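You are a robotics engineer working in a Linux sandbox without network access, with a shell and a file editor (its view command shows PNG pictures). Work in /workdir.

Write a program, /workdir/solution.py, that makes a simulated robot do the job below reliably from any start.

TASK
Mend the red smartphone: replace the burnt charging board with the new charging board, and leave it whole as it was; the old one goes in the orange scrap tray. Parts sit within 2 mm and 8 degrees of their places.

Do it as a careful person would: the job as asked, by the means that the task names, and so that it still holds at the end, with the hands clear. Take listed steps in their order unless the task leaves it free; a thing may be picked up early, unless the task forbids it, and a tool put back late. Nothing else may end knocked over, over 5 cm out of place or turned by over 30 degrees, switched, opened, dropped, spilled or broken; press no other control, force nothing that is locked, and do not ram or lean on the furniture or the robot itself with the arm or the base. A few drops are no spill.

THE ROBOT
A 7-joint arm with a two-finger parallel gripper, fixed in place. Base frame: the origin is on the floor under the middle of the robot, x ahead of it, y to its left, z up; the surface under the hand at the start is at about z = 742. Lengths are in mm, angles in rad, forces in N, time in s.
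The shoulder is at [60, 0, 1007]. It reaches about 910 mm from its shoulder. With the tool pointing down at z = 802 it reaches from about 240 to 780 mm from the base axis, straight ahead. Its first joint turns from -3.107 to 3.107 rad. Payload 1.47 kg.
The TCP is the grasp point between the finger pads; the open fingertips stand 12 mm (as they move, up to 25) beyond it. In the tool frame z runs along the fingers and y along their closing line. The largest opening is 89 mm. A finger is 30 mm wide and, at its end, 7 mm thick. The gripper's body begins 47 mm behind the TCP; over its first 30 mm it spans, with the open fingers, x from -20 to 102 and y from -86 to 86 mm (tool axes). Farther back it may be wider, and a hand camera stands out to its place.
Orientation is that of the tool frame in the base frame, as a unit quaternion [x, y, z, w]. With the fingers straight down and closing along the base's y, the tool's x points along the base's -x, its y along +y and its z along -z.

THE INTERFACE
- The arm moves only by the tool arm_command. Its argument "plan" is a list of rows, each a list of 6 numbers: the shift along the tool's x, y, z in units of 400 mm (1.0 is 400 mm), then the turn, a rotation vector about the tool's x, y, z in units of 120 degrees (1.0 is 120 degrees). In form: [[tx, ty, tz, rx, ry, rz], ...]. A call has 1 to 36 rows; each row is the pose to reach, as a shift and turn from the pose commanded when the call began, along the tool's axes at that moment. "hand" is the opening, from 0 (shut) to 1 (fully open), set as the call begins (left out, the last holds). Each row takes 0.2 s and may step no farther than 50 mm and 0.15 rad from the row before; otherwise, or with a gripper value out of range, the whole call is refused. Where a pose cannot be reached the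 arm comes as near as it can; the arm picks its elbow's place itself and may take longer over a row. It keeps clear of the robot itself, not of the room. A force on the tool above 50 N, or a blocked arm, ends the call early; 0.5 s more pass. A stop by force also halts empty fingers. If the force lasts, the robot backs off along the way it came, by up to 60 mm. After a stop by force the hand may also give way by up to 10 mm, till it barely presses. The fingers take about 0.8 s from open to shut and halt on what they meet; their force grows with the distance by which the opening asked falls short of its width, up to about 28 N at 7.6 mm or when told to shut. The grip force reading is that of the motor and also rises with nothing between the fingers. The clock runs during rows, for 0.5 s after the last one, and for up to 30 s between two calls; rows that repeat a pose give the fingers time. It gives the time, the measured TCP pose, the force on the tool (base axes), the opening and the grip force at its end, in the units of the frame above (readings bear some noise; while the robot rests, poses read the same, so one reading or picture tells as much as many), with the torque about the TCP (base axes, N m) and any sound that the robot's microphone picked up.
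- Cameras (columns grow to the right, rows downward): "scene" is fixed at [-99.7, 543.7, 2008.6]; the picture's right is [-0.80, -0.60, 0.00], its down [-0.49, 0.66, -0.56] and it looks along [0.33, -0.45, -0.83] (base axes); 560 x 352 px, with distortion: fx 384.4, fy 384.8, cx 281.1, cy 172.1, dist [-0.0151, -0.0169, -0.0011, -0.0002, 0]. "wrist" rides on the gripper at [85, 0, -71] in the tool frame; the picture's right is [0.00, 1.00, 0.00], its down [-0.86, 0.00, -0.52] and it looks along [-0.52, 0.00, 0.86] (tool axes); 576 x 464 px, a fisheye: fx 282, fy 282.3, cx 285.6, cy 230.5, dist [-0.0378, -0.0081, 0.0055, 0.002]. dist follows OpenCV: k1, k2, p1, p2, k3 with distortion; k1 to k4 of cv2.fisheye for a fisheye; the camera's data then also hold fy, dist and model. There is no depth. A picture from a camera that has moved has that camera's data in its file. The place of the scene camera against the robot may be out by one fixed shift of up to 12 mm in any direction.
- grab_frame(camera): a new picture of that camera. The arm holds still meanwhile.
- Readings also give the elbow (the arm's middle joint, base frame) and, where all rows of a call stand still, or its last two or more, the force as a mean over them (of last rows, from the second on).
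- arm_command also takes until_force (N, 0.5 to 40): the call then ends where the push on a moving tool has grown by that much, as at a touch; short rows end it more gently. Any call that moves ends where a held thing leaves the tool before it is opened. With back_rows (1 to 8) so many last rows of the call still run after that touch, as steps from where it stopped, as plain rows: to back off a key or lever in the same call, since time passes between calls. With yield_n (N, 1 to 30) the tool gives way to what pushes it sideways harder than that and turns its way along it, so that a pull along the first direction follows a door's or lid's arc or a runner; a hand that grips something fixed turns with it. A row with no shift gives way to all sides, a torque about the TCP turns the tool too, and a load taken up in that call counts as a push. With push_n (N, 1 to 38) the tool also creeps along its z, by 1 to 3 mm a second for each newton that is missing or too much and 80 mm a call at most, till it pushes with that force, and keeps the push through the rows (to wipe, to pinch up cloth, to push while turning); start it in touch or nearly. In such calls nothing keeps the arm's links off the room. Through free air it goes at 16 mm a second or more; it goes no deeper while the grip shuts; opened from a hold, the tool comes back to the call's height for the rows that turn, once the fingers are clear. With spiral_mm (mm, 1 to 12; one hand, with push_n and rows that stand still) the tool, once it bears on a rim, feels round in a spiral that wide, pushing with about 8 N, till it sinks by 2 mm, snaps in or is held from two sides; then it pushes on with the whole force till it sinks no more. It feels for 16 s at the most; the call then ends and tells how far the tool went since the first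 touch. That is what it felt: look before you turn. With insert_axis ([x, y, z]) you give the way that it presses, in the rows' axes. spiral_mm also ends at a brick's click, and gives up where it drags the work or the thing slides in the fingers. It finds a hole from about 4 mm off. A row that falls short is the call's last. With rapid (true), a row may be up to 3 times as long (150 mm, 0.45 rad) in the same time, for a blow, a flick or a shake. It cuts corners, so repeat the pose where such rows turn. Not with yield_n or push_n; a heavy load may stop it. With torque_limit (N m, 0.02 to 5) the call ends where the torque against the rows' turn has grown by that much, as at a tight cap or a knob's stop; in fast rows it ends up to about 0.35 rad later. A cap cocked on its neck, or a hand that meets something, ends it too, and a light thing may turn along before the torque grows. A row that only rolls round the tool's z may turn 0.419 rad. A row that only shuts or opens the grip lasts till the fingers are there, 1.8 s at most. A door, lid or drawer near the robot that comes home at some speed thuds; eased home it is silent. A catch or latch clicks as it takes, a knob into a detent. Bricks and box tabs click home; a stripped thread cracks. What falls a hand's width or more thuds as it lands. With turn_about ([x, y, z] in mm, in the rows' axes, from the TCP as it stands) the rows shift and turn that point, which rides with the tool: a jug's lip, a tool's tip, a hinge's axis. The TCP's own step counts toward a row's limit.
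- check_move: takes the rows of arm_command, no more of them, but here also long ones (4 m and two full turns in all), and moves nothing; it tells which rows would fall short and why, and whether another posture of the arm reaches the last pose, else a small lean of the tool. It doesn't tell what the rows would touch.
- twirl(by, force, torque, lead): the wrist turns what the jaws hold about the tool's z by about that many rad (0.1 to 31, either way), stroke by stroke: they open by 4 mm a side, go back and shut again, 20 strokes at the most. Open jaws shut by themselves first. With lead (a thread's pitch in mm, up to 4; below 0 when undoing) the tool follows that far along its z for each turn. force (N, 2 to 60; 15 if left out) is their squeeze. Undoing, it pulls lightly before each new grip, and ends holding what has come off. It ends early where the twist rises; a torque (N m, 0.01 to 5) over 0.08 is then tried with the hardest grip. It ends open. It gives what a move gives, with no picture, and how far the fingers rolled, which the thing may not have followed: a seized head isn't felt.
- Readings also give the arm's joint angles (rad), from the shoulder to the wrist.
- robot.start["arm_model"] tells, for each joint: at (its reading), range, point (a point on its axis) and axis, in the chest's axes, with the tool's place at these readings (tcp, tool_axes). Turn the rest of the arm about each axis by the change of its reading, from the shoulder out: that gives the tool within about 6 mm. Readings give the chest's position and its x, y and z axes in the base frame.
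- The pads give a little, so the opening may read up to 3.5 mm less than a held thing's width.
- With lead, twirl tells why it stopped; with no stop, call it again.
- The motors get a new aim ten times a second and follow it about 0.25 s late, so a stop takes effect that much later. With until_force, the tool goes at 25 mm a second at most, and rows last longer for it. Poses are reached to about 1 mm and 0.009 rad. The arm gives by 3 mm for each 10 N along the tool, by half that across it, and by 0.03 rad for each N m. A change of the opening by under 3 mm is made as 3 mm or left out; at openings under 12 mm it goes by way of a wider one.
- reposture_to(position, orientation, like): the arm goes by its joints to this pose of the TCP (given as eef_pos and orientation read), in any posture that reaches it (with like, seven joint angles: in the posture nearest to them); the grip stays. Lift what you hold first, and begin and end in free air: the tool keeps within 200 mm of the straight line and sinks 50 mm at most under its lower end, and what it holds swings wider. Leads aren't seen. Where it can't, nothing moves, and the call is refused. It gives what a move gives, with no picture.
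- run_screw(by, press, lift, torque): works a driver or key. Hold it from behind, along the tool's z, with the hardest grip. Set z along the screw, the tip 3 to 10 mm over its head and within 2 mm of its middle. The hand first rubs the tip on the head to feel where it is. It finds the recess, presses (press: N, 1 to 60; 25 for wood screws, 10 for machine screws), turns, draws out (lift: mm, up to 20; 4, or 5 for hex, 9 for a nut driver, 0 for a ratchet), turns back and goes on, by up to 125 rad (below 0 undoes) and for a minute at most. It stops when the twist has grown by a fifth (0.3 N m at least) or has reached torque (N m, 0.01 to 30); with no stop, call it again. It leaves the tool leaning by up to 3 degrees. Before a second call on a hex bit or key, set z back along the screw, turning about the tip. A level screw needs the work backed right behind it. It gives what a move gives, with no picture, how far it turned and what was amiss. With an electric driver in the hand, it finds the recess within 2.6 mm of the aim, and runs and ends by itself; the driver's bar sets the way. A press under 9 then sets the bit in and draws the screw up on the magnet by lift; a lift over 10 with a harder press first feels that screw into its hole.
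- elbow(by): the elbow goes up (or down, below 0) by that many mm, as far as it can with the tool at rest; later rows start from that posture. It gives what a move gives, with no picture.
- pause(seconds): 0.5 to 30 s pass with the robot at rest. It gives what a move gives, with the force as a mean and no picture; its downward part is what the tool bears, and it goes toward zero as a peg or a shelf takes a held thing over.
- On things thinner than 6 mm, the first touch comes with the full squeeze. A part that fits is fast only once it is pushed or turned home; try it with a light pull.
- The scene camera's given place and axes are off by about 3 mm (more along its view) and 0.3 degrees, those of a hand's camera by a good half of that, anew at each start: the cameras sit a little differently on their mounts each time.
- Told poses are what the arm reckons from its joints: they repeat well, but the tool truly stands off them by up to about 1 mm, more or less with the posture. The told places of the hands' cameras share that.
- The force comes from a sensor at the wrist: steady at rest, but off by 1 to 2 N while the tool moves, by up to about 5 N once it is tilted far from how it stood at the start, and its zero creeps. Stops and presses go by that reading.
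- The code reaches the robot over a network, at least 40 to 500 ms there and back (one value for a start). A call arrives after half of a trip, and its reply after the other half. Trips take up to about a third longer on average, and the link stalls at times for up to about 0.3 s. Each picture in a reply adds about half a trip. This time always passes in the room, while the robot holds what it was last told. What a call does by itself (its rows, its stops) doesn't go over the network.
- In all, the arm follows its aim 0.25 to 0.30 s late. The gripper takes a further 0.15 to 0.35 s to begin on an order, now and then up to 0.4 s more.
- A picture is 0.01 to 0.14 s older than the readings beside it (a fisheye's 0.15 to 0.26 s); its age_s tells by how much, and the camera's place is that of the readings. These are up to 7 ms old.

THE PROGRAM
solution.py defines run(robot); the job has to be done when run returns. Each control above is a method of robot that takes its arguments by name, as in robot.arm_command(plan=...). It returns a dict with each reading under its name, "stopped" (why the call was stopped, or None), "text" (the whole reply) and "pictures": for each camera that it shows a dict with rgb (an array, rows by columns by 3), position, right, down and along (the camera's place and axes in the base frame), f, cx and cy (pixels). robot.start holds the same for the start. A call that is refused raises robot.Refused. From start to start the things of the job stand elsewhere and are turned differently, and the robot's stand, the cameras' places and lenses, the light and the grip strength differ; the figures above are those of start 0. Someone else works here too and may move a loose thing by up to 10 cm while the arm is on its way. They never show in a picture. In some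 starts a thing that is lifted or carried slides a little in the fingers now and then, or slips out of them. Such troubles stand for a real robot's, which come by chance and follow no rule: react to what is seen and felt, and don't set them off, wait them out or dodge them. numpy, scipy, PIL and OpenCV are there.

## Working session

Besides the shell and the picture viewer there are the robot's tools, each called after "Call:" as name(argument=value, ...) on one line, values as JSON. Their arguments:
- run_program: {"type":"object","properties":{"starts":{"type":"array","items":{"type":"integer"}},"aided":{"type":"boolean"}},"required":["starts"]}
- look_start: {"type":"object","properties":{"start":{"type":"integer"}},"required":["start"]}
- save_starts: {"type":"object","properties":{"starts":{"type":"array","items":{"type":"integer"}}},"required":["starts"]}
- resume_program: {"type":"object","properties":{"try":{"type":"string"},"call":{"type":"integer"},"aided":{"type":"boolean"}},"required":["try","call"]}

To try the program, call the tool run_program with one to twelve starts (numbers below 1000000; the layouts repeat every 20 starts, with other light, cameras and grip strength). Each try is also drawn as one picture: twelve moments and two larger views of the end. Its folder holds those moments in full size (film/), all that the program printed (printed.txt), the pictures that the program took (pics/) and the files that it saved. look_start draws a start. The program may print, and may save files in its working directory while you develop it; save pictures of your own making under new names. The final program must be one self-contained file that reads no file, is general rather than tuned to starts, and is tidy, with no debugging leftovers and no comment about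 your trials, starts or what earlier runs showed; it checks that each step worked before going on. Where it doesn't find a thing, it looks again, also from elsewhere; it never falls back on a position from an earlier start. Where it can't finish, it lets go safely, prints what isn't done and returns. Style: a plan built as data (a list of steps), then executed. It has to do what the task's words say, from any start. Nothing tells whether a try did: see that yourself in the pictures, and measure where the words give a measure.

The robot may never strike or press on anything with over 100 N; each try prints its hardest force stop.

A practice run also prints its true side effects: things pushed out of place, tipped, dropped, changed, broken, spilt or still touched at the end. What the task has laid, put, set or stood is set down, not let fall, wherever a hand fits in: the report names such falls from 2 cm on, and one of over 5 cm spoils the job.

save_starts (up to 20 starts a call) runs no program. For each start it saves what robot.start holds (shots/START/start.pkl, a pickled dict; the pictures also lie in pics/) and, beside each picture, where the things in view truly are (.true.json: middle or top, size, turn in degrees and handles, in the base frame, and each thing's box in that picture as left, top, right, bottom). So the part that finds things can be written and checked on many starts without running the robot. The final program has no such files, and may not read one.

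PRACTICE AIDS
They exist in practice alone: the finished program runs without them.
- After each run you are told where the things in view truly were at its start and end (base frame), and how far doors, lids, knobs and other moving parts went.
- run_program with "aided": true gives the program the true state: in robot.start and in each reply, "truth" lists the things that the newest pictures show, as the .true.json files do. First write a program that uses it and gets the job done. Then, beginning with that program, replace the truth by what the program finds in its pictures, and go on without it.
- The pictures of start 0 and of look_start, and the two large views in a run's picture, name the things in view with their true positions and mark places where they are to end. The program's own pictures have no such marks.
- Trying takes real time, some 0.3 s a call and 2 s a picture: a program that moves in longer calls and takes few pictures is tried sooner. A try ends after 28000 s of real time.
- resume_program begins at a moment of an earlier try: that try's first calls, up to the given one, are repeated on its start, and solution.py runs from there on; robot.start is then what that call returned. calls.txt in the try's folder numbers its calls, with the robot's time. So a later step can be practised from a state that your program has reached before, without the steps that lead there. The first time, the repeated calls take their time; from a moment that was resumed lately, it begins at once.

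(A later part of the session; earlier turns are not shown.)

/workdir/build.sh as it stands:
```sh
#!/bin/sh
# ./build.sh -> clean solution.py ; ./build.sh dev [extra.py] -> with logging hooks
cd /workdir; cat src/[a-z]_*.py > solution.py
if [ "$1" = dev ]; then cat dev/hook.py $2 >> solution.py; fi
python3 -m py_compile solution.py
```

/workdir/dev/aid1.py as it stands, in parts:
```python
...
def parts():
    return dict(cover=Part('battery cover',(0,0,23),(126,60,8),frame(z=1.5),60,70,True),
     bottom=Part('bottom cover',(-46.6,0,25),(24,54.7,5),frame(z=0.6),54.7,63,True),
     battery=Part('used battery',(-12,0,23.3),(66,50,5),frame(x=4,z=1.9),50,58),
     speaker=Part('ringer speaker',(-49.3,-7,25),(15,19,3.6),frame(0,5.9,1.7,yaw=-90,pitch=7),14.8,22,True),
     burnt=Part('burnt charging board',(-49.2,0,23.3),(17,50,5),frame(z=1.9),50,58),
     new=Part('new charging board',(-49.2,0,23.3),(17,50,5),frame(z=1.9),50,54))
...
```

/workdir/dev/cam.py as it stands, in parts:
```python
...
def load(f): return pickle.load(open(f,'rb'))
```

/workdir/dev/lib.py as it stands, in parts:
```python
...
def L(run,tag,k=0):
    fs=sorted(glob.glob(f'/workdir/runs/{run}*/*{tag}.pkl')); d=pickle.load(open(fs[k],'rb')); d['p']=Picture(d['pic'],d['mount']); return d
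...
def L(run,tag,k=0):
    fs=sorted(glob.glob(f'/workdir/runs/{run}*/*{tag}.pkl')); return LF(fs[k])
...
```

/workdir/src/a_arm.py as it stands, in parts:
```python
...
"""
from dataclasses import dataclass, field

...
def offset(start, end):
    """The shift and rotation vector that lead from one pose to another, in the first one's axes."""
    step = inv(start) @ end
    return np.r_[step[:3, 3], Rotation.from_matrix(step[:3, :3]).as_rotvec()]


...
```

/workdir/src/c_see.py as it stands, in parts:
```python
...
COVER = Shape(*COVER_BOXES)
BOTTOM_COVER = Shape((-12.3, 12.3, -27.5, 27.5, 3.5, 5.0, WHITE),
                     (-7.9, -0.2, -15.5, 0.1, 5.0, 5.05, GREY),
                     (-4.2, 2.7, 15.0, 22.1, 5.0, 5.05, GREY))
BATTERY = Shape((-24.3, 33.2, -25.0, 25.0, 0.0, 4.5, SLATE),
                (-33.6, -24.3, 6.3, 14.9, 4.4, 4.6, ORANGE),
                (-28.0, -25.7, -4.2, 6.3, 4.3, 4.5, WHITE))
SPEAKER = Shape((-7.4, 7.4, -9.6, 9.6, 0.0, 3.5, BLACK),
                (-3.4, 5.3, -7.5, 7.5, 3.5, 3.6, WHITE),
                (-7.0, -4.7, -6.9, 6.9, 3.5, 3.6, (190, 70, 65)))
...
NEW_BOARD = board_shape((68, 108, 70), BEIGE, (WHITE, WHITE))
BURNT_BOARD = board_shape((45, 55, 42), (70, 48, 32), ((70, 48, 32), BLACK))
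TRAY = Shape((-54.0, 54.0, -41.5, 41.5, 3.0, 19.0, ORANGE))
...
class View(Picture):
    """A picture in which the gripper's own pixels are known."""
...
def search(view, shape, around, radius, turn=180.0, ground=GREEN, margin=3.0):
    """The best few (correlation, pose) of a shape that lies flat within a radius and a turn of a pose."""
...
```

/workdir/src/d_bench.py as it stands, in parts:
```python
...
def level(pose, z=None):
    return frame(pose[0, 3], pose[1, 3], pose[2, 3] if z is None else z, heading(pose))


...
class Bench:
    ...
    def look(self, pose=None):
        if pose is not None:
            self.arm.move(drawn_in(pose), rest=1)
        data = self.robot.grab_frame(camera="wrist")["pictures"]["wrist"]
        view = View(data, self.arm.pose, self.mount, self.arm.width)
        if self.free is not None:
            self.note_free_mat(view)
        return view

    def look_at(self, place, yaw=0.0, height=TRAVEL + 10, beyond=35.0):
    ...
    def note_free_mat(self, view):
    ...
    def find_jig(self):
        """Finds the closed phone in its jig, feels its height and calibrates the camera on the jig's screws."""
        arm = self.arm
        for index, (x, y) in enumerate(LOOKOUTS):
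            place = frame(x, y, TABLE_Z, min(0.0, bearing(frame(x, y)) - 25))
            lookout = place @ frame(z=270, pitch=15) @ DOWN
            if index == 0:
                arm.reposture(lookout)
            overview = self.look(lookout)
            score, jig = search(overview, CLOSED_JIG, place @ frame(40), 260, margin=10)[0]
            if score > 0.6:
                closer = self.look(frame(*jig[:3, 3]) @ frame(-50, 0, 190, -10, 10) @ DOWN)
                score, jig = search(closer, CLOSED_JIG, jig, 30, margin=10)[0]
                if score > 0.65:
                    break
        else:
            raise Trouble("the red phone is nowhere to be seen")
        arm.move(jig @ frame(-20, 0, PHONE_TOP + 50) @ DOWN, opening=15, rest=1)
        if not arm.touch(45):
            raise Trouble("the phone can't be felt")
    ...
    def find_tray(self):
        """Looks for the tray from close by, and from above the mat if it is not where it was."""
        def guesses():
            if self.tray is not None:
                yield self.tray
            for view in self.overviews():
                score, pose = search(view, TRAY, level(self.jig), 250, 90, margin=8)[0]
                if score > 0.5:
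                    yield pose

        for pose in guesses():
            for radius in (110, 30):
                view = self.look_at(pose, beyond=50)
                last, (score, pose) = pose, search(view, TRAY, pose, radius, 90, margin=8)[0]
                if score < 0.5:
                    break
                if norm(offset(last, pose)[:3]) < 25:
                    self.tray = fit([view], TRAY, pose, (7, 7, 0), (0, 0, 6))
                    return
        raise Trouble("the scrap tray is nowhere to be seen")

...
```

```bash
cd /workdir && cat src/e_job.py dev/hook.py dev/lib.py dev/sheet.py
```

```text
# ---------------------------------------------------------------- handling

def tool_for(pose, grip, span):
    """The TCP's pose at which the shut fingers hold a part in that grip."""
    return pose @ grip @ DOWN @ frame(z=-finger_reach(span))


def shut_on(bench, part, pose, span, slack=1.5):
    """Shuts the fingers, and tells whether they hold something of the part's width."""
    bench.arm.jaws(0)
    if abs(bench.arm.width - span) > slack:
        return False
    part.held = inv(bench.arm.pose) @ pose
    return True


def let_go(bench, part):
    arm = bench.arm
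    part.pose, part.held = arm.pose @ part.held, None
    arm.jaws(arm.width + 7)
    arm.move(raised(arm.aim, 12), step=4, holding=False)


def check_hold(bench, width):
    if abs(bench.arm.width - width) > 2.0:
        raise Dropped("the part is not held as it was")


def take_out(bench, part):
    """Grips a part in the phone just above the fences round it, and draws it off its catch."""
    arm = bench.arm
    seat = bench.jig @ part.seat
    tool = tool_for(seat, part.grip, part.span)
    bench.travel(tool, opening=part.span + 8)
    arm.move(raised(tool, 8))
    for rise in (0.0, 0.5, -0.4):
        arm.settle(raised(tool, rise))
        if shut_on(bench, part, seat, part.span):
            break
        arm.jaws(part.span + 8)
    else:
        raise Trouble(f"the fingers find no hold on the {part.name}")
    arm.sounds = ""
    part.seated = False
    arm.move(raised(arm.aim, 21), step=1.5 if part.snaps else 3)
    check_hold(bench, part.span)


def grips(part):
    """Ways to take a loose part, as (grip, width): its own first, then others for where that has no room."""
    yield part.grip, part.span
    upright = level(part.grip, 0.0)
    upright[:2, 3] = 0
    length = 2 * abs(upright[:2, 0]) @ part.shape.half
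    yield upright, part.span
    for shift in (9, -9):
        yield upright @ frame(shift), part.span
    if length < FULL_OPENING - 10:
        for shift in (0, 12, -12):
            yield upright @ frame(yaw=90) @ frame(shift), length


def pick_up(bench, part):
    """Takes a loose part from where it was last seen."""
    arm = bench.arm
    flat = part.pose[2, 3] < bench.mat + 0.3 and lean(part.pose) < 1
    corners = carry(part.pose, [(x, y, 0) for x in (-1, 1) for y in (-1, 1)] * np.r_[part.shape.half, 0])
    floor = max(corners[:, 2].min(), bench.mat + (FENCE_TOP + 0.4 if corners[:, 2].min() > bench.mat + 18 else 0))
    for grip, span in grips(part):
        own = grip is part.grip
        if own and not flat:
            continue
        tool = either_way(tool_for(level(part.pose, floor), grip, span))
        bench.travel(tool, max(TRAVEL, floor - bench.mat + 45), opening=span + (5 if flat else 9))
        arm.move(raised(arm.aim, floor + part.shape.height + 5 - arm.lowest))
        on_mat = floor < bench.mat + 1.5
        touched = arm.touch(arm.lowest - (bench.mat - 3 if on_mat else floor + 0.5))
        if arm.lowest > floor + (1.2 if flat else 2.2):
            continue
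        pose = at_height(part.pose, arm.lowest) if flat else part.pose
        if own:
            arm.settle(raised(tool, arm.lowest - floor))
        elif touched:
            arm.move(raised(arm.aim, 2.5))
        if not shut_on(bench, part, pose, span, 1.5 if own else 4.0):
            arm.jaws(span + 9)
            raise Trouble(f"the fingers missed the {part.name}")
        part.square, width = own, arm.width
        arm.move(raised(arm.aim, 20), step=5)
        check_hold(bench, width)
        return
    raise Trouble(f"the fingers have no room round the {part.name}")


def measure_hold(bench, part, ground):
    """How far the held part sits along the pads from where it is thought to; None if it doesn't sit square."""
    view = bench.look()
    pose = view.tool @ part.held
    seen = fit([view], part.shape, pose, (2.5, 2.5, 0), (0, 0, 1), ground)
    shift = offset(view.tool, seen)[:3] - part.held[:3, 3]
    return shift if abs(shift[1]) < 1.2 and abs(shift[0]) < 2.2 else None


def set_down(bench, part, pose, leeway):
    """Lowers the held part until it bears and lets go; gives False if it bears too high."""
    arm = bench.arm
    tool = pose @ inv(part.held)
    arm.move(raised(tool, 9))
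    arm.touch(14)
    if arm.pose[2, 3] > tool[2, 3] + leeway:
        return False
    arm.move(raised(arm.aim, 1.0))
    let_go(bench, part)
    part.pose = level(part.pose, pose[2, 3])
    return True


def upright_pose(bench, part, place):
    """The pose at which the held part comes to rest on a place, with the lean that it has in the hand."""
    now = bench.arm.aim @ part.held
    pose = frame(yaw=heading(place) - heading(now)) @ now
    corners = carry(pose, [(x, y, 0) for x in (-1, 1) for y in (-1, 1)] * np.r_[part.shape.half, 0])
    pose[:3, 3] = place[:3, 3] + (0, 0, pose[2, 3] - corners[:, 2].min())
    return pose


def lay_aside(bench, part):
    """Sets the held part down on a bare spot of the mat."""
    spot = bench.free_spot(part)
    for attempt in range(5):
        pose = upright_pose(bench, part, spot)
        if not reachable(pose @ inv(part.held)):
            pose = upright_pose(bench, part, spot @ frame(yaw=-30))
        bench.travel(pose @ inv(part.held))
        bench.look()
        chosen, spot = spot, bench.free_spot(part, rather=spot)
        if np.allclose(chosen, spot):
            if set_down(bench, part, pose, 3.0 + 3 * attempt):
                part.pose = level(part.pose, bench.mat)
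                bench.find(part)
                return
            bench.free[norm(bench.cells - spot[:3, 3], axis=-1) < 25] = False
            spot = bench.free_spot(part)
    raise Trouble(f"the {part.name} can't be set down")


def scrap(bench, part):
    """Sets the held part down in the middle of the tray, with the fingers along the tray's length."""
    bench.find_tray()
    across = heading(bench.arm.aim) - heading(bench.arm.aim @ part.held)
    tool = either_way(bench.tray @ frame(yaw=90) @ DOWN)
    pose = upright_pose(bench, part, frame(*tool[:2, 3], bench.mat + TRAY_FLOOR, heading(tool) - across))
    bench.travel(pose @ inv(part.held))
    bench.arm.move(raised(pose @ inv(part.held), 24))
    if bench.arm.touch(15) or not set_down(bench, part, pose, 6.0):
        raise Trouble("the way into the tray is blocked")
    bench.find(part)
    if not bench.in_tray(part.pose):
        raise Trouble(f"the {part.name} is not in the tray")


def feel_in(arm, tool):
    """Lowers the held part with a light push, and circles until it has sunk to its depth; tells whether it has."""
    pushed = raised(tool, -1.2)
    arm.move(pushed, step=1.5, rest=2)
    for radius in (0.9, 1.6, None):
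        if arm.pose[2, 3] - tool[2, 3] < 0.6:
            return True
        if radius:
            ring = [frame(radius * np.cos(turn), radius * np.sin(turn)) @ pushed for turn in np.arange(9) * np.pi / 4]
            arm.move(*ring, pushed, rest=2)
    return False


def push_home(arm, idle, most):
    """Pushes straight down, step by step, until a catch snaps or the push is that hard; tells whether it snapped."""
    for _ in range(16):
        push = arm.force - idle
        if "snap" in arm.sounds or push[2] > most:
            break
        arm.move(frame(0.15 * push[0], 0.15 * push[1], -2.0) @ arm.aim, rest=2)
    arm.move(raised(arm.pose, -0.5), step=3)
    return "snap" in arm.sounds


def refit(bench, part):
    """Puts the held part into its seat."""
    arm = bench.arm
    shift = measure_hold(bench, part, GREEN) if part.square else None
    if shift is None:
        lay_aside(bench, part)
        raise Trouble(f"the {part.name} has to be taken anew")
    held = inv(tool_for(np.eye(4), part.grip, part.span))
    held = min((held, frame(yaw=180) @ held), key=lambda pose: norm(offset(pose, part.held)[3:]))
    held[[0, 2], 3] = (part.held[:3, 3] + shift)[[0, 2]]
    part.held = held
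    seat = bench.jig @ part.seat
    tool = seat @ inv(held)
    bench.travel(tool)
    arm.settle(raised(tool, 8))
    measure_hold(bench, part, GREY)
    arm.sounds, idle = "", arm.force
    sunk = feel_in(arm, tool)
    if part.snaps:
        sunk = push_home(arm, idle, 30.0)
    if not sunk:
        arm.move(raised(tool, 15), step=4)
        lay_aside(bench, part)
        raise Trouble(f"the {part.name} did not go into its seat")
    let_go(bench, part)
    part.seated = True
    if bench.confirm(part, seat) is None:
        print("not confirmed", part.name)


def move_part(bench, part, deliver):
    """Takes a part and delivers it; after a mishap it is sought and taken anew."""
    sure = part.name != "new board"
    for _ in range(7):
        try:
            if part.seated:
                take_out(bench, part)
            elif part.held is None:
                bench.find(part, sure)
                pick_up(bench, part)
            deliver(bench, part)
            return
        except Lost:
            raise
        except Dropped as trouble:
            print(f"{part.name}: {trouble}")
            part.pose, part.held, sure = level(bench.arm.pose @ part.held, bench.mat), None, False
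            bench.arm.jaws(bench.arm.width + 8)
            bench.travel(bench.arm.aim, opening=FULL_OPENING)
        except Trouble as trouble:
            print(f"{part.name}: {trouble}")
            sure = True
    raise Trouble(f"the {part.name} could not be moved")


PLAN = [("battery cover", lay_aside), ("bottom cover", lay_aside), ("battery", lay_aside), ("speaker", lay_aside),
        ("burnt board", scrap),
        ("new board", refit), ("speaker", refit), ("battery", refit), ("bottom cover", refit), ("battery cover", refit)]


def run(robot):
    bench = Bench(robot)
    view = bench.find_jig()
    bench.tray = search(view, TRAY, level(bench.jig), 250, 90, margin=8)[0][1]
    bench.parts["new board"].pose = search(view, NEW_BOARD, level(bench.jig), 260)[0][1]
    for name, deliver in PLAN:
        move_part(bench, bench.parts[name], deliver)
    bench.travel(bench.arm.aim, 150, opening=FULL_OPENING)


# ---- development hooks
import pickle, sys, time, os
np.set_printoptions(precision=2,suppress=True,linewidth=200)
LOG=open('log.txt','w')
def log(*a): print(*a,file=LOG,flush=True)
def off(a,b):
    o=offset(a,b); return np.r_[o[:3],np.degrees(o[3:])]
TN={'battery':'used battery','speaker':'ringer speaker','burnt board':'burnt charging board','new board':'new charging board'}
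G=dict(n=0,T={},bench=None,calls=0,t=0)
class Spy:
    def __init__(s,r): s.r=r; s.start=r.start; s.Refused=r.Refused
    def __getattr__(s,k):
        f=getattr(s.r,k)
        def g(**kw):
            o=f(**kw); G['calls']+=1; G['t']=o.get('t',G['t'])
            for t in o.get('truth',[]) or []: G['T'][t['name']]=t
            G['truth']=o.get('truth')
            h=[l for l in o['text'].split('\n') if 'heard' in l]
            if k=='arm_command' and (h or (o['stopped'] and ('until_force' not in kw or 'left' in o['stopped']))): log('    ! call',G['calls'],h,o['stopped'],'w',o['width'],o['ft_force'])
            return o
        return g
def rel(p):
    b=G['bench']; 
    if p is None or b.jig is None: return None
    return np.r_[(inv(b.jig)@p)[:3,3],wrap(heading(p)-heading(b.jig)),lean(p)]
def truth(part):
    t=G['T'].get(TN.get(part.name,part.name)); b=G['bench']
    return '' if not t else f"truth {np.array(t['centre'])-b.jig[:3,3].round()} {wrap(t['yaw']+90)} {t['tilt']}"
_look=Bench.look
def look(self,pose=None):
    G['bench']=self; v=_look(self,pose); G['n']+=1
    fr=sys._getframe(1); names=[]
    while fr and len(names)<4:
        if fr.f_code.co_name not in('w','look_at','attempts','guesses','<genexpr>','<listcomp>'): names.append(fr.f_code.co_name)
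        fr=fr.f_back
    tag=f"{G['n']:03d}_{names[0]}_{G.get('part','')}".replace(' ','')
    pickle.dump(dict(pic=v.data,tool=v.tool,w=self.arm.width,truth=G['truth'],mount=self.mount,jig=self.jig,tray=self.tray,call=G['calls'],free=None if self.free is None else np.packbits(self.free),P={k:(p.pose,p.held,p.seated,p.square) for k,p in self.parts.items()}),open(tag+'.pkl','wb'))
    return v
Bench.look=look
def trace(owner,name,after=None,before=None):
    f=getattr(owner,name) if not isinstance(owner,dict) else owner[name]
    def w(*a,**k):
        if before: before(*a,**k)
        r=f(*a,**k)
        if after: after(r,*a,**k)
        return r
    w.__name__=name
    if isinstance(owner,dict): owner[name]=w
    else: setattr(owner,name,w)
g_=globals()
def _mp(b,p,d): G['part']=p.name; log(f"== {p.name} {d.__name__} call {G['calls']} t {G['t']} pic {G['n']}")
trace(g_,'move_part',before=_mp)
trace(Bench,'find_jig',lambda r,b:log('jig',b.jig[:3,3],round(heading(b.jig),2),'mount',off(camera_mount(b.robot.start),b.mount)))
trace(Bench,'find_tray',lambda r,b:log('  tray',rel(b.tray),G['T'].get('orange scrap tray')))
trace(Bench,'confirm',lambda r,b,p,pose,*a:log('  confirm',G['n'],rel(r),None if r is None else off(pose,r)[[0,1,5]],truth(p)))
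trace(Bench,'examine',lambda r,b,p,pose:log('  examine',G['n'],rel(pose),'->',rel(r),truth(p)))
trace(g_,'shut_on',lambda r,b,p,pose,*a:log('  shut',r,'w',b.arm.width,'off',off(tool_for(pose,p.grip,p.span),b.arm.pose),'F',b.arm.force,'z',round(pose[2,3]-b.mat,2)))
trace(g_,'measure_hold',lambda r,b,p,*a:log('  hold',G['n'],r,truth(p),rel(b.arm.pose@p.held)))
trace(g_,'set_down',lambda r,b,p,pose,l:log('  down',r,rel(pose)))
def _fi(arm,tool,*a): G['tool']=tool; G['idle']=arm.force
def _fo(r,*a): G['tool']=None; log('  ->',r)
trace(g_,'feel_in',lambda r,*a:log('  sunk',r),_fi); trace(g_,'push_home',_fo); trace(g_,'let_go',before=lambda *a:G.update(tool=None))
def _mv(r,arm,*a,**k):
    if G.get('tool') is not None: log('     ',arm.pose[:3,3]-G['tool'][:3,3],arm.force-G['idle'])
trace(Arm,'move',_mv)
_run=run
def run(robot):
    try: _run(Spy(robot))
    finally: log('end calls',G['calls'],'t',G['t'],'cpu',round(time.process_time()))
_print=print
def print(*a,**k):
    _print(*a,**k)
    if 'file' not in k: log('PRINT',*a)
import pickle,glob,sys,os,time
exec(''.join(open(f).read() for f in sorted(glob.glob('/workdir/src/[a-c]_*.py'))))
np.set_printoptions(precision=2,suppress=True,linewidth=180)
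def L(run,tag,k=0):
    fs=sorted(glob.glob(f'/workdir/runs/{run}*/*{tag}.pkl')); d=pickle.load(open(fs[k],'rb')); d['p']=Picture(d['pic'],d['mount']); return d
def rect(p,pose,hx,hy,cell=0.1,gam=0.7,tick=5,label=''):
    pts=grid(pose,hx,hy,cell); px=p.project(pts).astype(np.float32)
    im=cv2.remap(p.rgb,px[...,0],px[...,1],cv2.INTER_CUBIC); im=np.clip(im/np.percentile(im,99.5),0,1)**gam*255; im=im.astype(np.uint8).copy()
    H,W=im.shape[:2]
    for x in range(-int(hx//tick)*tick,int(hx)+1,tick):
        for y in range(-int(hy//tick)*tick,int(hy)+1,tick):
            cv2.circle(im,(int(round(x/cell))+W//2,int(round(y/cell))+H//2),2 if x*y==0 else 1,(0,255,255),-1)
    cv2.putText(im,label,(4,14),0,.45,(255,255,0),1)
    return im
def show(rows,f='/workdir/view/a.png'):
    R=[]
    for r in rows:
        h=max(i.shape[0] for i in r); R.append(np.hstack([np.pad(i,((0,h-i.shape[0]),(0,4),(0,0))) for i in r]))
    w=max(i.shape[1] for i in R); cv2.imwrite(f,np.vstack([np.pad(i,((0,4),(0,w-i.shape[1]),(0,0))) for i in R])[:,:,::-1])
def L(run,tag,k=0):
    fs=sorted(glob.glob(f'/workdir/runs/{run}*/*{tag}.pkl')); return LF(fs[k])
def LF(f):
    d=pickle.load(open(f,'rb')); d['p']=View(d['pic'],d['mount'],d['pose']@frame(z=finger_reach(d['w'])),d['w']); d['f']=f.split('/')[-1][:-4]; return d
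SH=dict(cover=COVER,bottom=BOTTOM_COVER,battery=BATTERY,speaker=SPEAKER,new=NEW_BOARD,burnt=BURNT_BOARD)
def off(a,b):
    o=offset(a,b); return np.r_[o[:3],np.degrees(o[3:])]
import sys,glob,pickle,cv2,numpy as np
# usage: sheet.py run pattern... ; crops around fingers
r=sys.argv[1]; fs=[]
for p in sys.argv[2:]: fs+=sorted(glob.glob(f'runs/{r}/*{p}*.pkl'))
ims=[]
for f in fs:
    d=pickle.load(open(f,'rb')); im=d['pic']['rgb'][170:350,186:386]; im=(255*(im/255.)**0.7).astype(np.uint8)
    im=cv2.resize(im,None,fx=2,fy=2,interpolation=cv2.INTER_CUBIC); cv2.putText(im,f.split('/')[-1][:-4],(4,16),0,.55,(255,255,0),1); ims.append(im)
while len(ims)%4: ims.append(ims[0]*0)
cv2.imwrite('view/a.png',np.vstack([np.hstack(ims[i:i+4]) for i in range(0,len(ims),4)])[:,:,::-1])
```

View /workdir/start0/pics/000_wrist.png

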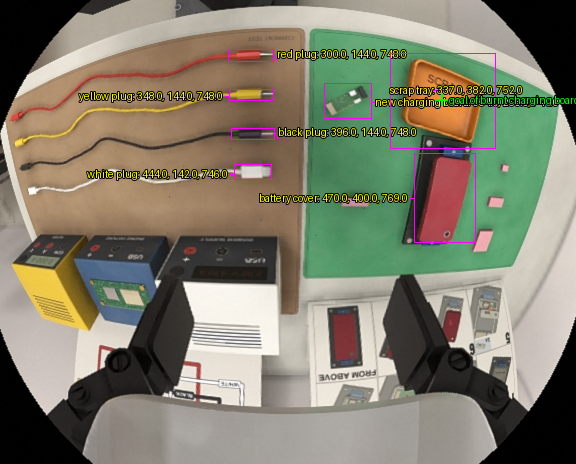

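```bash
cd /workdir && ls runs | tr '\n' ' '; nproc; free -g | head -2; cat dev/g11.py; ls runs/022_start3 | head -40 | tr '\n' ' '
```

```text
002_start1 003_start1 004_start1 005_start1 006_start1 007_start1 008_start1 009_start1 010_start1 011_start1 012_start1 013_start1 014_start1 015_start1 016_start1 017_start1 018_start0 018_start1 018_start12 018_start16 018_start19 018_start2 018_start3 018_start7 019_start0 020_start1 020_start12 020_start16 020_start19 020_start2 020_start3 020_start7 021_start3 022_start3 2
               total        used        free      shared  buff/cache   available
Mem:               3           0           3           0           0           3
from lib import *
Lp=lambda f:pickle.load(open(f,'rb'))
runs={0:'019_start0',1:'020_start1',2:'020_start2',3:'020_start3',7:'020_start7',12:'020_start12',16:'020_start16',19:'020_start19'}
def V(d,m):
    T=frame(*d['p']); T[:3,:3]=d['R']; return View(d['pic'],T,m,d['w'])
for s,r in runs.items():
    m=camera_mount(Lp(f'../shots/{s}/start.pkl')); d=Lp(f'../runs/{r}/ov0.pkl'); v=V(d,m); v1=V(Lp(f'../runs/{r}/ov1.pkl'),m)
    T={t['name']:t for t in d['truth']}; J=frame(*T['battery cover']['centre'][:2],742); out=[]
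    for vv,S,ar,a,k,nm in ((v,CLOSED_JIG,frame(480,340,742),(260,),dict(margin=10),'battery cover'),(v1,TRAY,J,(250,90),dict(margin=8),'scrap tray'),(v1,NEW_BOARD,J,(260,),{},'new charging board')):
        t=time.time(); f=search(vv,S,ar,*a,**k); c=T.get(nm)
        out.append(f"{np.round([x[0] for x in f],2)} {c and (f[0][1][:2,3]-c['centre'][:2]).round()} {c and round(wrap(heading(f[0][1])-c['yaw']-90))} {time.time()-t:.1f}s")
    print(s,*out,sep=' | ')
01_cover0_10.pkl 02_cover0_85.pkl 03_cover90_10.pkl 04_cover90_85.pkl 05_cover180_10.pkl 06_cover180_85.pkl 07_cover270_10.pkl 08_cover270_85.pkl 09_bottom0_10.pkl 10_bottom0_85.pkl 11_bottom90_10.pkl 12_bottom90_85.pkl 13_bottom180_10.pkl 14_bottom180_85.pkl 15_bottom270_10.pkl 16_bottom270_85.pkl 17_battery0_10.pkl 18_battery0_85.pkl 19_battery90_10.pkl 20_battery90_85.pkl 21_battery180_10.pkl 22_battery180_85.pkl 23_battery270_10.pkl 24_battery270_85.pkl 25_speaker0_10.pkl 26_speaker0_85.pkl 27_speaker90_10.pkl 28_speaker90_85.pkl 29_speaker180_10.pkl 30_speaker180_85.pkl 31_speaker270_10.pkl 32_speaker270_85.pkl 33_new0_10.pkl 34_new0_85.pkl 35_new90_10.pkl 36_new90_85.pkl 37_new180_10.pkl 38_new180_85.pkl 39_phone0_10.pkl 40_phone0_85.pkl 
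```

```bash
cd /workdir && python3 - <<'E'
import re
s=open('dev/lib.py').read()
i=s.index("def L(run,tag,k=0):\n    fs=sorted(glob.glob(f'/workdir/runs/{run}*/*{tag}.pkl')); return LF")
s=s[:i]+'''def L(run,tag,k=0):
    fs=sorted(glob.glob(f'/workdir/runs/{run}*/{tag}*.pkl')); return LF(fs[k])
def LF(f):
    d=pickle.load(open(f,'rb'))
    if 'tool' not in d: d['tool']=d['pose']
    d['p']=View(d['pic'],d['tool'],d['mount'],d['w']); d['f']=f.split('/')[-1][:-4]; return d
SH=dict(cover=COVER,bottom=BOTTOM_COVER,battery=BATTERY,speaker=SPEAKER,new=NEW_BOARD,burnt=BURNT_BOARD)
def off(a,b):
    o=offset(a,b); return np.r_[o[:3],np.degrees(o[3:])]
'''
s=s.replace("[a-c]_","[a-e]_")
open('dev/lib.py','w').write(s)
s=open('src/e_job.py').read()
s=s.replace('''    bench.tray = search(view, TRAY, level(bench.jig), 250, 90, margin=8)[0][1]
    bench.parts["new board"].pose = search(view, NEW_BOARD, level(bench.jig), 260)[0][1]
''','')
s=s.replace("    view = bench.find_jig()","    bench.find_jig()")
open('src/e_job.py','w').write(s)
s=open('src/d_bench.py').read()
s=s.replace("            self.note_free_mat(view)\n        return closer\n","            self.note_free_mat(view)\n").replace("if score > 0.5:\n                    yield pose","if score > 0.6:\n                    yield pose").replace("if score < 0.5:\n                    break","if score < 0.6:\n                    break")
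open('src/d_bench.py','w').write(s)
E
sed -i 's/from dataclasses import dataclass, field/from dataclasses import dataclass/' src/a_arm.py; ./build.sh dev; echo ok
```

```text
ok
```

Call:
run_program(starts=[3], aided=true)

```text
start 3: the program ran to its end; ended at 451 s after 292 calls; force stops 0; side effects: none; picture: runs/023_start3/film.png
truly, at the start (base frame, mm): new charging board middle [594.0, 182.0, 744.0], turned -122.0 degrees; battery cover middle [520.0, 300.0, 769.0], turned -90.0 degrees; orange scrap tray top [415.0, 182.0, 746.0], turned -90.0 degrees; scrap tray middle [415.0, 182.0, 752.0], turned -90.0 degrees; black plug middle [446.0, 44.0, 748.0], turned 0.0 degrees; yellow plug middle [398.0, 44.0, 748.0], turned 0.0 degrees; white plug middle [494.0, 42.0, 746.0], turned 0.0 degrees; red plug middle [350.0, 44.0, 748.0], turned 0.0 degrees
truly, at the end (base frame, mm): battery cover middle [520.0, 300.0, 769.0], turned -90.0 degrees; burnt charging board middle [414.0, 181.0, 748.0], turned -90.0 degrees; orange scrap tray top [415.0, 182.0, 746.0], turned -90.0 degrees; scrap tray middle [415.0, 182.0, 752.0], turned -90.0 degrees; white plug middle [494.0, 42.0, 746.0], turned 0.0 degrees; leaflet middle [828.0, 334.0, 873.0], turned -82.0 degrees; black plug middle [446.0, 44.0, 748.0], turned 0.0 degrees; yellow plug middle [398.0, 44.0, 748.0], turned 0.0 degrees; red plug middle [350.0, 44.0, 748.0], turned 0.0 degrees
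not confirmed battery
```

```bash
cd /workdir && cut -c1-170 runs/023_start3/log.txt
```

```text
jig [519.39 299.33 742.11] -0.04 mount [ 1.1   1.57 -2.72  0.1  -0.24  0.1 ]
== battery cover lay_aside call 23 t 36.6 pic 8
  shut True w 59.9 off [ 0.39  0.37 -0.41 -0.11  0.   -0.04] F [-0.35  0.06  0.18] z 23.0
    ! call 29 ['heard: pop'] None w 59.9 [-0.1, 0.2, -0.4]
  down True [-132.     92.      0.09    0.      0.08]
  confirm 10 [-131.56   92.35    0.     -0.14    0.  ] [ 0.46  0.25 -0.14] truth [-131.   93.    4.] 0.0 0
== bottom cover lay_aside call 41 t 65.7 pic 10
  shut True w 54.7 off [-0.31  0.14 -0.4   0.    0.   -0.04] F [-0.44  0.03  1.6 ] z 25.0
    ! call 47 ['heard: pop'] None w 54.7 [0.1, 0.1, -0.2]
  down True [-118.      0.      0.01    0.      0.03]
  confirm 12 [-117.94    0.18    0.      0.01    0.  ] [0.26 0.13 0.01] truth [-117.    1.    2.] 0.0 0
== battery lay_aside call 59 t 93.1 pic 12
  shut True w 50.0 off [-0.11 -0.13 -0.52  0.    0.11  0.19] F [0.04 0.32 0.37] z 23.3
  down True [-52.   198.     0.04   0.     0.06]
  confirm 14 [-51.38 198.     0.    -0.51   0.  ] [ 0.11 -0.12 -0.51] truth [-51. 199.   2.] 0.0 0
== speaker lay_aside call 79 t 122.6 pic 14
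  shut True w 15.1 off [0.18 0.11 0.14 0.16 0.14 0.05] F [-0.2   0.05  0.22] z 25.0
    ! call 86 ['heard: pop'] None w 15.1 [0.0, 0.2, -0.2]
  down True [-20.   -80.     0.03   0.     0.15]
  confirm 16 [-19.67 -80.28   0.     0.08   0.  ] [0.03 0.07 0.1 ] truth [-19. -79.   2.] 0.0 0
== burnt board scrap call 98 t 152.9 pic 16
  shut True w 50.0 off [-0.21 -0.06 -0.02 -0.11 -0.11 -0.27] F [-0.04  0.13  0.16] z 23.3
  tray [-105.89 -119.26    0.    -89.94    0.  ] {'name': 'orange scrap tray', 'top': [415.0, 182.0, 746.0], 'size': [100.0, 76.0], 'yaw': -90.0}
  down True [-105.89 -119.26    4.03   -0.21    0.15]
  confirm 19 [-105.77 -119.15    4.03   -0.07    0.  ] [0.19 0.38 0.28] truth [-105. -118.    6.] 0.0 0
== new board refit call 129 t 200.2 pic 19
  examine 22 [  72.03 -118.57    0.    -30.      0.  ] -> [  73.59 -118.08    0.    -31.38    0.  ] truth [  75. -117.    2.] -32.0 0
  shut True w 50.0 off [-0.31  0.08 -0.15 -0.14 -0.08  0.01] F [-0.16  0.13  0.  ] z -0.23
  hold 23 [-0.13  0.2   0.  ] truth [  74. -117.   22.] -31.0 0 [  73.39 -117.88   19.67  -31.38    0.  ]
  hold 24 [ 0.1   0.14 -0.  ] truth [-48.   1.  34.] 0.0 0 [-49.06   0.34  31.17   0.04   0.34]
      [ 0.09  0.04 -0.03] [-0.56 -0.46  2.59]
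  sunk True
  confirm 25 [-48.75  -0.05  23.3    0.62   0.  ] [ 0.25 -0.05  0.62] truth [-48.   1.  26.] 0.0 0
== speaker refit call 159 t 256.0 pic 25
  confirm 26 [-19.85 -79.94   0.     0.51   0.  ] [-0.18  0.34  0.43] truth [-19. -79.   2.] 0.0 0
  shut True w 14.8 off [-0.   -0.26 -0.31  0.21  0.06  0.08] F [-0.11  0.14  0.49] z -0.22
  hold 27 [-0.03 -0.12 -0.  ] truth [-19. -79.  22.] 0.0 0 [-19.91 -79.98  19.29   0.51   0.11]
  hold 28 [-0.06  0.24 -0.01] truth [-49.  -5.  35.] 0.0 0 [-50.17  -6.73  33.19  -0.03   0.17]
      [ 0.51 -0.02  0.29] [-0.43 -0.21  3.38]
  sunk True
      [ 0.61 -0.02  0.29] [-1.18 -0.14  5.44]
      [0.71 0.18 0.19] [-2.66 -1.07  9.21]
      [0.61 0.38 0.09] [-3.25 -2.55 12.6 ]
    ! call 185 ['heard: snap'] None w 14.8 [-4.3, -2.2, 15.2]
      [ 0.21  0.28 -0.71] [-4.14 -2.44 15.15]
      [ 0.21  0.38 -0.71] [-0.9 -0.5  2.7]
  -> True
  confirm 29 [-49.94  -6.44  25.    -1.38   0.  ] [ 0.06  0.56 -1.38] truth [-49.  -5.  27.] 0.0 0
== battery refit call 191 t 301.1 pic 29
  confirm 30 [-51.73 197.59   0.    -1.03   0.  ] [-0.35 -0.42 -0.52] truth [-51. 199.   2.] 0.0 0
  shut True w 50.4 off [-0.   -0.08  0.19  0.    0.    0.07] F [-0.13  0.31  0.19] z -0.39
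  hold 31 [-0.47  0.47 -0.  ] truth [-51. 199.  23.] -1.0 0 [-51.33 198.19  20.51  -1.03   0.  ]
  hold 32 [-0.06  0.77 -0.  ] truth [-12.   1.  34.] 0.0 0 [-11.87  -0.29  31.31   0.16   0.16]
      [ 0.38  0.17 -0.29] [-0.64 -0.33  2.78]
  sunk True
  confirm 33 None None truth [-11.   1.  26.] 0.0 0
PRINT not confirmed battery
== bottom cover refit call 222 t 344.9 pic 33
  confirm 34 [-117.8     0.4     0.      0.49    0.  ] [0.14 0.23 0.49] truth [-117.    1.    2.] 0.0 0
  shut True w 54.7 off [-0.12  0.09 -0.4   0.11  0.   -0.12] F [-0.23  0.29  0.18] z -0.1
  hold 35 [-0.67  0.02 -0.  ] truth [-117.    1.   22.] 0.0 0 [-118.      0.2    19.5     0.38    0.  ]
  hold 36 [ 0.3  -0.01  0.  ] truth [-47.   1.  36.] 0.0 0 [-46.84   0.29  33.     0.04   0.11]
      [0.26 0.24 0.8 ] [ 0.95 -0.16  3.1 ]
      [0.36 0.34 0.7 ] [ 0.61 -0.21  3.61]
      [0.36 0.34 0.7 ] [ 0.87 -0.5   3.65]
  sunk False
      [0.66 0.44 0.6 ] [-0.21 -0.42  6.75]
      [1.16 0.74 0.7 ] [-0.93 -2.2  10.45]
    ! call 249 ['heard: snap'] None w 54.7 [-2.4, -2.7, 13.3]
      [ 0.76  0.14 -0.2 ] [-1.71 -2.68 12.56]
      [ 0.76  0.04 -0.2 ] [ 1.2  0.5 -0.3]
  -> True
  confirm 37 [-46.33   0.18  25.    -1.17   0.  ] [ 0.27  0.18 -1.17] truth [-45.   1.  27.] -1.0 0
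== battery cover refit call 255 t 393.7 pic 37
  confirm 38 [-131.61   92.35    0.     -0.16    0.  ] [-0.05 -0.   -0.02] truth [-131.   93.    4.] 0.0 0
  shut True w 59.9 off [-0.15  0.03 -0.48 -0.11  0.    0.14] F [-0.19  0.28  0.15] z -0.48
  hold 39 [-0.51  0.1   0.  ] truth [-131.   93.   24.] 0.0 0 [-131.71   92.15   18.92   -0.16    0.  ]
  hold 40 [-0.24  0.08  0.  ] truth [ 1.  1. 36.] 0.0 0 [ 0.23  0.28 31.12  0.27  0.11]
      [0.97 0.67 1.22] [-0.49 -0.32  3.38]
      [0.87 0.37 1.22] [-0.54 -0.23  3.66]
      [0.87 0.17 1.22] [-0.27 -0.15  3.4 ]
  sunk False
      [0.97 0.77 1.22] [-1.   -1.48  6.73]
      [1.17 0.67 1.12] [-3.16 -1.84 10.42]
      [1.17 0.57 1.12] [-2.45 -1.8  13.03]
      [1.17 0.67 1.02] [-3.83 -2.85 16.66]
      [1.17 0.67 1.02] [-4.15 -2.64 19.76]
      [1.17 0.67 0.92] [-4.44 -4.06 22.78]
    ! call 284 ['heard: snap'] None w 59.9 [-5.5, -4.0, 24.8]
      [ 0.67  0.27 -0.28] [-4.94 -3.92 24.85]
      [ 0.67  0.17 -0.28] [0.1 0.1 0.3]
  -> True
  confirm 41 [ 0.86  0.26 23.   -0.26  0.  ] [ 0.86  0.26 -0.26] truth [ 1.  1. 27.] 0.0 0
end calls 292 t 450.5 cpu 26
```

View /workdir/runs/023_start3/film.png

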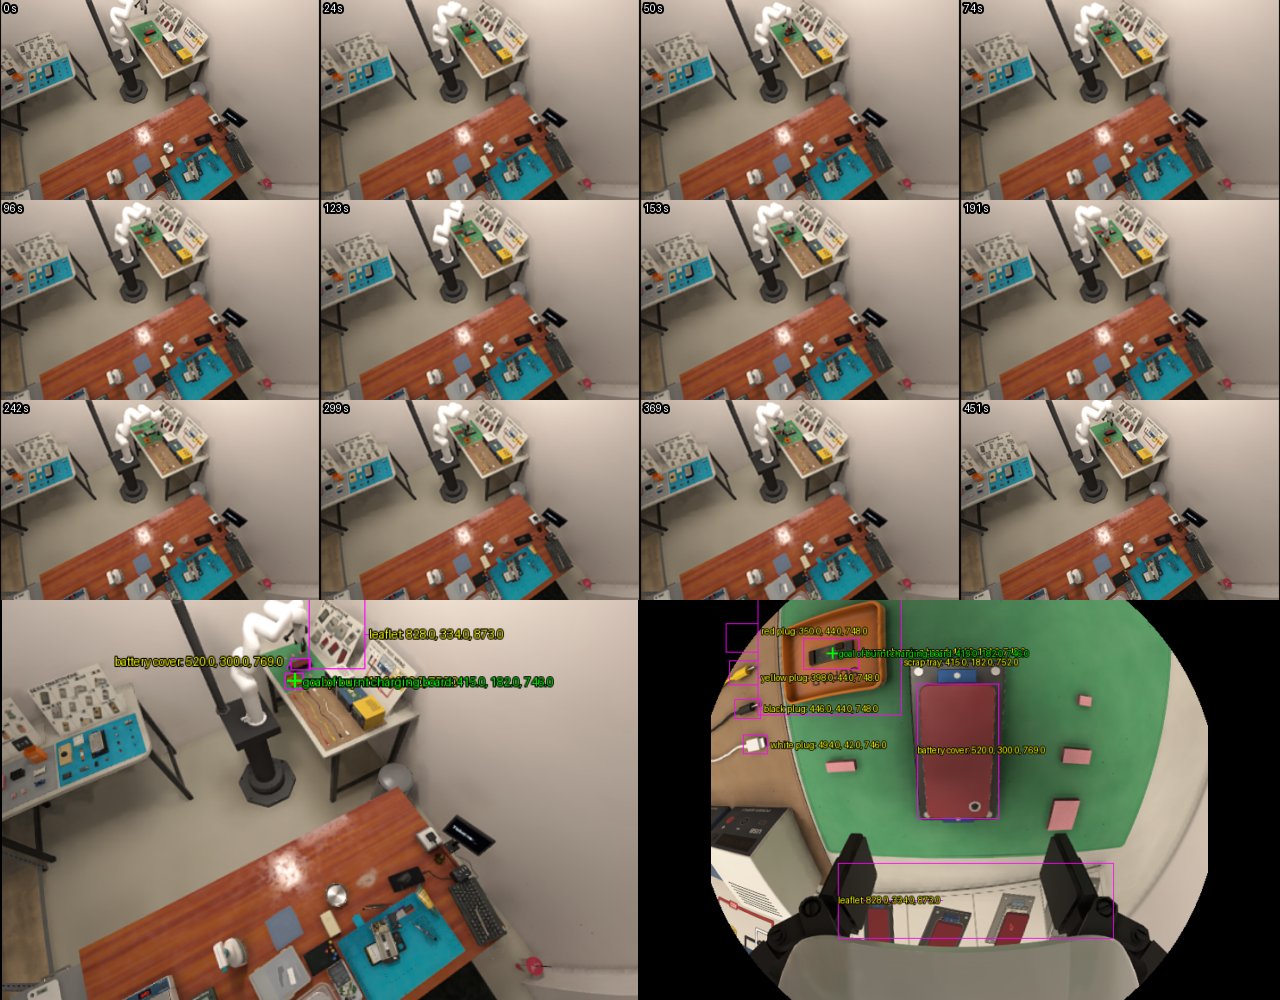

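```bash
cd /workdir && git init -q 2>/dev/null; mkdir -p bak && cp -r src bak/src023
```

```text
(no output)
```

Call:
run_program(starts=[1,7,14,19,16], aided=true)

```text
start 1: the program ran to its end; ended at 704 s after 427 calls; force stops 0; side effects: none; picture: runs/024_start1/film.png
truly, at the start (base frame, mm): new charging board middle [495.0, 122.0, 744.0], turned -96.0 degrees; battery cover middle [470.0, 300.0, 769.0], turned -90.0 degrees; orange scrap tray top [400.0, 168.0, 746.0], turned -14.0 degrees; scrap tray middle [400.0, 168.0, 752.0], turned -14.0 degrees; white plug middle [444.0, 42.0, 746.0], turned 0.0 degrees; black plug middle [396.0, 44.0, 748.0], turned 0.0 degrees; yellow plug middle [348.0, 44.0, 748.0], turned 0.0 degrees; red plug middle [300.0, 44.0, 748.0], turned 0.0 degrees; leaflet middle [745.0, 404.0, 873.0], turned -92.0 degrees
truly, at the end (base frame, mm): battery cover middle [470.0, 300.0, 769.0], turned -90.0 degrees; burnt charging board middle [400.0, 167.0, 748.0], turned 166.0 degrees; orange scrap tray top [402.0, 168.0, 746.0], turned -14.0 degrees; scrap tray middle [402.0, 168.0, 752.0], turned -14.0 degrees; leaflet middle [745.0, 404.0, 873.0], turned -92.0 degrees; white plug middle [444.0, 42.0, 746.0], turned 0.0 degrees; black plug middle [396.0, 44.0, 748.0], turned 0.0 degrees; yellow plug middle [348.0, 44.0, 748.0], turned 0.0 degrees; red plug middle [300.0, 44.0, 748.0], turned 0.0 degrees
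burnt board: the part slipped out of the fingers
new board: the new board has to be taken anew
battery: the battery has to be taken anew
not confirmed battery

start 7: the program crashed; ended at 678 s after 425 calls; force stops 0; side effects: none; picture: runs/024_start7/film.png
truly, at the start (base frame, mm): new charging board middle [663.0, 246.0, 744.0], turned -105.0 degrees; battery cover middle [620.0, 400.0, 769.0], turned -90.0 degrees; orange scrap tray top [554.0, 269.0, 746.0], turned -99.0 degrees; red plug middle [450.0, 144.0, 748.0], turned 0.0 degrees; yellow plug middle [498.0, 144.0, 748.0], turned 0.0 degrees; black plug middle [546.0, 144.0, 748.0], turned 0.0 degrees; white plug middle [594.0, 142.0, 746.0], turned 0.0 degrees; scrap tray middle [554.0, 269.0, 752.0], turned -99.0 degrees
truly, at the end (base frame, mm): new charging board middle [663.0, 246.0, 744.0], turned -105.0 degrees; used battery middle [464.0, 318.0, 744.0], turned -90.0 degrees; bottom cover middle [500.0, 400.0, 744.0], turned -90.0 degrees; battery cover middle [488.0, 495.0, 746.0], turned -90.0 degrees; burnt charging board middle [553.0, 270.0, 748.0], turned -99.0 degrees; orange scrap tray top [554.0, 269.0, 746.0], turned -99.0 degrees; scrap tray middle [554.0, 269.0, 752.0], turned -99.0 degrees; leaflet middle [889.0, 557.0, 873.0], turned -87.0 degrees; black plug middle [546.0, 144.0, 748.0], turned 0.0 degrees; white plug middle [594.0, 142.0, 746.0], turned 0.0 degrees; yellow plug middle [498.0, 144.0, 748.0], turned 0.0 degrees; red plug middle [450.0, 144.0, 748.0], turned 0.0 degrees
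new board: a pose is out of reach
new board: a pose is out of reach
new board: a pose is out of reach
new board: a pose is out of reach
new board: a pose is out of reach
new board: a pose is out of reach
new board: a pose is out of reach
Traceback (most recent call last):
  File "solution.py", line 1074, in run
    try: _run(Spy(robot))
         ~~~~^^^^^^^^^^^^
  File "solution.py", line 1003, in run
    move_part(bench, bench.parts[name], deliver)
    ~~~~~~~~~^^^^^^^^^^^^^^^^^^^^^^^^^^^^^^^^^^^
  File "solution.py", line 1050, in w
    r=f(*a,**k)
  File "solution.py", line 991, in move_part
    raise Trouble(f"the {part.name} could not be moved")
<run_path>.Trouble: the new board could not be moved

start 14: the program crashed; ended at 502 s after 330 calls; force stops 0; side effects: pr speaker is still touched; picture: runs/024_start14/film.png
truly, at the start (base frame, mm): new charging board middle [568.0, 138.0, 744.0], turned -96.0 degrees; battery cover middle [570.0, 300.0, 769.0], turned -90.0 degrees; orange scrap tray top [461.0, 203.0, 746.0], turned 161.0 degrees; yellow plug middle [448.0, 44.0, 748.0], turned 0.0 degrees; black plug middle [496.0, 44.0, 748.0], turned 0.0 degrees; red plug middle [400.0, 44.0, 748.0], turned 0.0 degrees; white plug middle [544.0, 42.0, 746.0], turned 0.0 degrees; scrap tray middle [461.0, 203.0, 752.0], turned 161.0 degrees
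truly, at the end (base frame, mm): new charging board middle [520.0, 300.0, 768.0], turned -90.0 degrees; used battery middle [518.0, 497.0, 744.0], turned -90.0 degrees; ringer speaker middle [519.0, 293.0, 770.0], turned -90.0 degrees; bottom cover middle [460.0, 308.0, 744.0], turned -90.0 degrees; battery cover middle [441.0, 392.0, 746.0], turned -90.0 degrees; burnt charging board middle [459.0, 203.0, 748.0], turned 161.0 degrees; orange scrap tray top [461.0, 203.0, 746.0], turned 161.0 degrees; scrap tray middle [461.0, 203.0, 752.0], turned 161.0 degrees; white plug middle [544.0, 42.0, 746.0], turned 0.0 degrees; leaflet middle [858.0, 367.0, 873.0], turned -96.0 degrees
new board: the new board has to be taken anew
speaker: a pose is out of reach
speaker: a pose is out of reach
speaker: a pose is out of reach
speaker: a pose is out of reach
speaker: the speaker has to be taken anew
speaker: a pose is out of reach
speaker: a pose is out of reach
Traceback (most recent call last):
  File "solution.py", line 1074, in run
    try: _run(Spy(robot))
         ~~~~^^^^^^^^^^^^
  File "solution.py", line 1003, in run
    move_part(bench, bench.parts[name], deliver)
    ~~~~~~~~~^^^^^^^^^^^^^^^^^^^^^^^^^^^^^^^^^^^
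  File "solution.py", line 1050, in w
    r=f(*a,**k)
  File "solution.py", line 991, in move_part
    raise Trouble(f"the {part.name} could not be moved")
<run_path>.Trouble: the speaker could not be moved

start 19: the program crashed; ended at 560 s after 345 calls; force stops 1, the hardest at 50 N; side effects: pr speaker is still touched; picture: runs/024_start19/film.png
truly, at the start (base frame, mm): new charging board middle [586.0, 201.0, 750.0], turned -122.0 degrees; battery cover middle [570.0, 350.0, 769.0], turned -90.0 degrees; orange scrap tray top [440.0, 401.0, 746.0], turned 64.0 degrees; red plug middle [400.0, 94.0, 748.0], turned 0.0 degrees; yellow plug middle [448.0, 94.0, 748.0], turned 0.0 degrees; black plug middle [496.0, 94.0, 748.0], turned 0.0 degrees; white plug middle [544.0, 92.0, 746.0], turned 0.0 degrees
truly, at the end (base frame, mm): new charging board middle [521.0, 350.0, 768.0], turned -90.0 degrees; used battery middle [454.0, 525.0, 744.0], turned -90.0 degrees; ringer speaker middle [519.0, 343.0, 770.0], turned -90.0 degrees; bottom cover middle [648.0, 251.0, 744.0], turned -90.0 degrees; battery cover middle [486.0, 240.0, 746.0], turned -90.0 degrees; burnt charging board middle [437.0, 400.0, 748.0], turned -116.0 degrees; orange scrap tray top [440.0, 401.0, 746.0], turned 64.0 degrees; scrap tray middle [440.0, 401.0, 752.0], turned 64.0 degrees; white plug middle [544.0, 92.0, 746.0], turned 0.0 degrees; leaflet middle [848.0, 395.0, 873.0], turned -97.0 degrees
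battery: a pose is out of reach
battery: a pose is out of reach
battery: a pose is out of reach
battery: a pose is out of reach
new board: the new board has to be taken anew
speaker: a pose is out of reach
speaker: a pose is out of reach
speaker: the speaker has to be taken anew
speaker: a pose is out of reach
speaker: a pose is out of reach
speaker: a pose is out of reach
speaker: a pose is out of reach
Traceback (most recent call last):
  File "solution.py", line 1074, in run
    try: _run(Spy(robot))
         ~~~~^^^^^^^^^^^^
  File "solution.py", line 1003, in run
    move_part(bench, bench.parts[name], deliver)
    ~~~~~~~~~^^^^^^^^^^^^^^^^^^^^^^^^^^^^^^^^^^^
  File "solution.py", line 1050, in w
    r=f(*a,**k)
  File "solution.py", line 991, in move_part
    raise Trouble(f"the {part.name} could not be moved")
<run_path>.Trouble: the speaker could not be moved

start 16: the program crashed; ended at 514 s after 259 calls; force stops 0; side effects: none; picture: runs/024_start16/film.png
truly, at the start (base frame, mm): new charging board middle [518.0, 271.0, 744.0], turned -55.0 degrees; battery cover middle [570.0, 400.0, 769.0], turned -90.0 degrees; orange scrap tray top [434.0, 433.0, 746.0], turned 87.0 degrees; scrap tray middle [434.0, 433.0, 752.0], turned 87.0 degrees; red plug middle [400.0, 144.0, 748.0], turned 0.0 degrees
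truly, at the end (base frame, mm): new charging board middle [579.0, 478.0, 744.0], turned -50.0 degrees; used battery middle [453.0, 558.0, 744.0], turned -90.0 degrees; ringer speaker middle [548.0, 324.0, 744.0], turned -90.0 degrees; bottom cover middle [633.0, 296.0, 744.0], turned -90.0 degrees; battery cover middle [433.0, 312.0, 746.0], turned -90.0 degrees; burnt charging board middle [434.0, 434.0, 748.0], turned -93.0 degrees; orange scrap tray top [434.0, 432.0, 746.0], turned 87.0 degrees; scrap tray middle [434.0, 432.0, 752.0], turned 87.0 degrees; leaflet middle [883.0, 396.0, 873.0], turned -81.0 degrees
burnt board: the part slipped out of the fingers
new board: the part slipped out of the fingers
Traceback (most recent call last):
  File "solution.py", line 1074, in run
    try: _run(Spy(robot))
         ~~~~^^^^^^^^^^^^
  File "solution.py", line 1003, in run
    move_part(bench, bench.parts[name], deliver)
    ~~~~~~~~~^^^^^^^^^^^^^^^^^^^^^^^^^^^^^^^^^^^
  File "solution.py", line 1050, in w
    r=f(*a,**k)
  File "solution.py", line 977, in move_part
    bench.find(part, sure)
    ~~~~~~~~~~^^^^^^^^^^^^
  File "solution.py", line 751, in find
    raise Lost(f"the {part.name} is nowhere to be seen")
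<run_path>.Lost: the new board is nowhere to be seen
```

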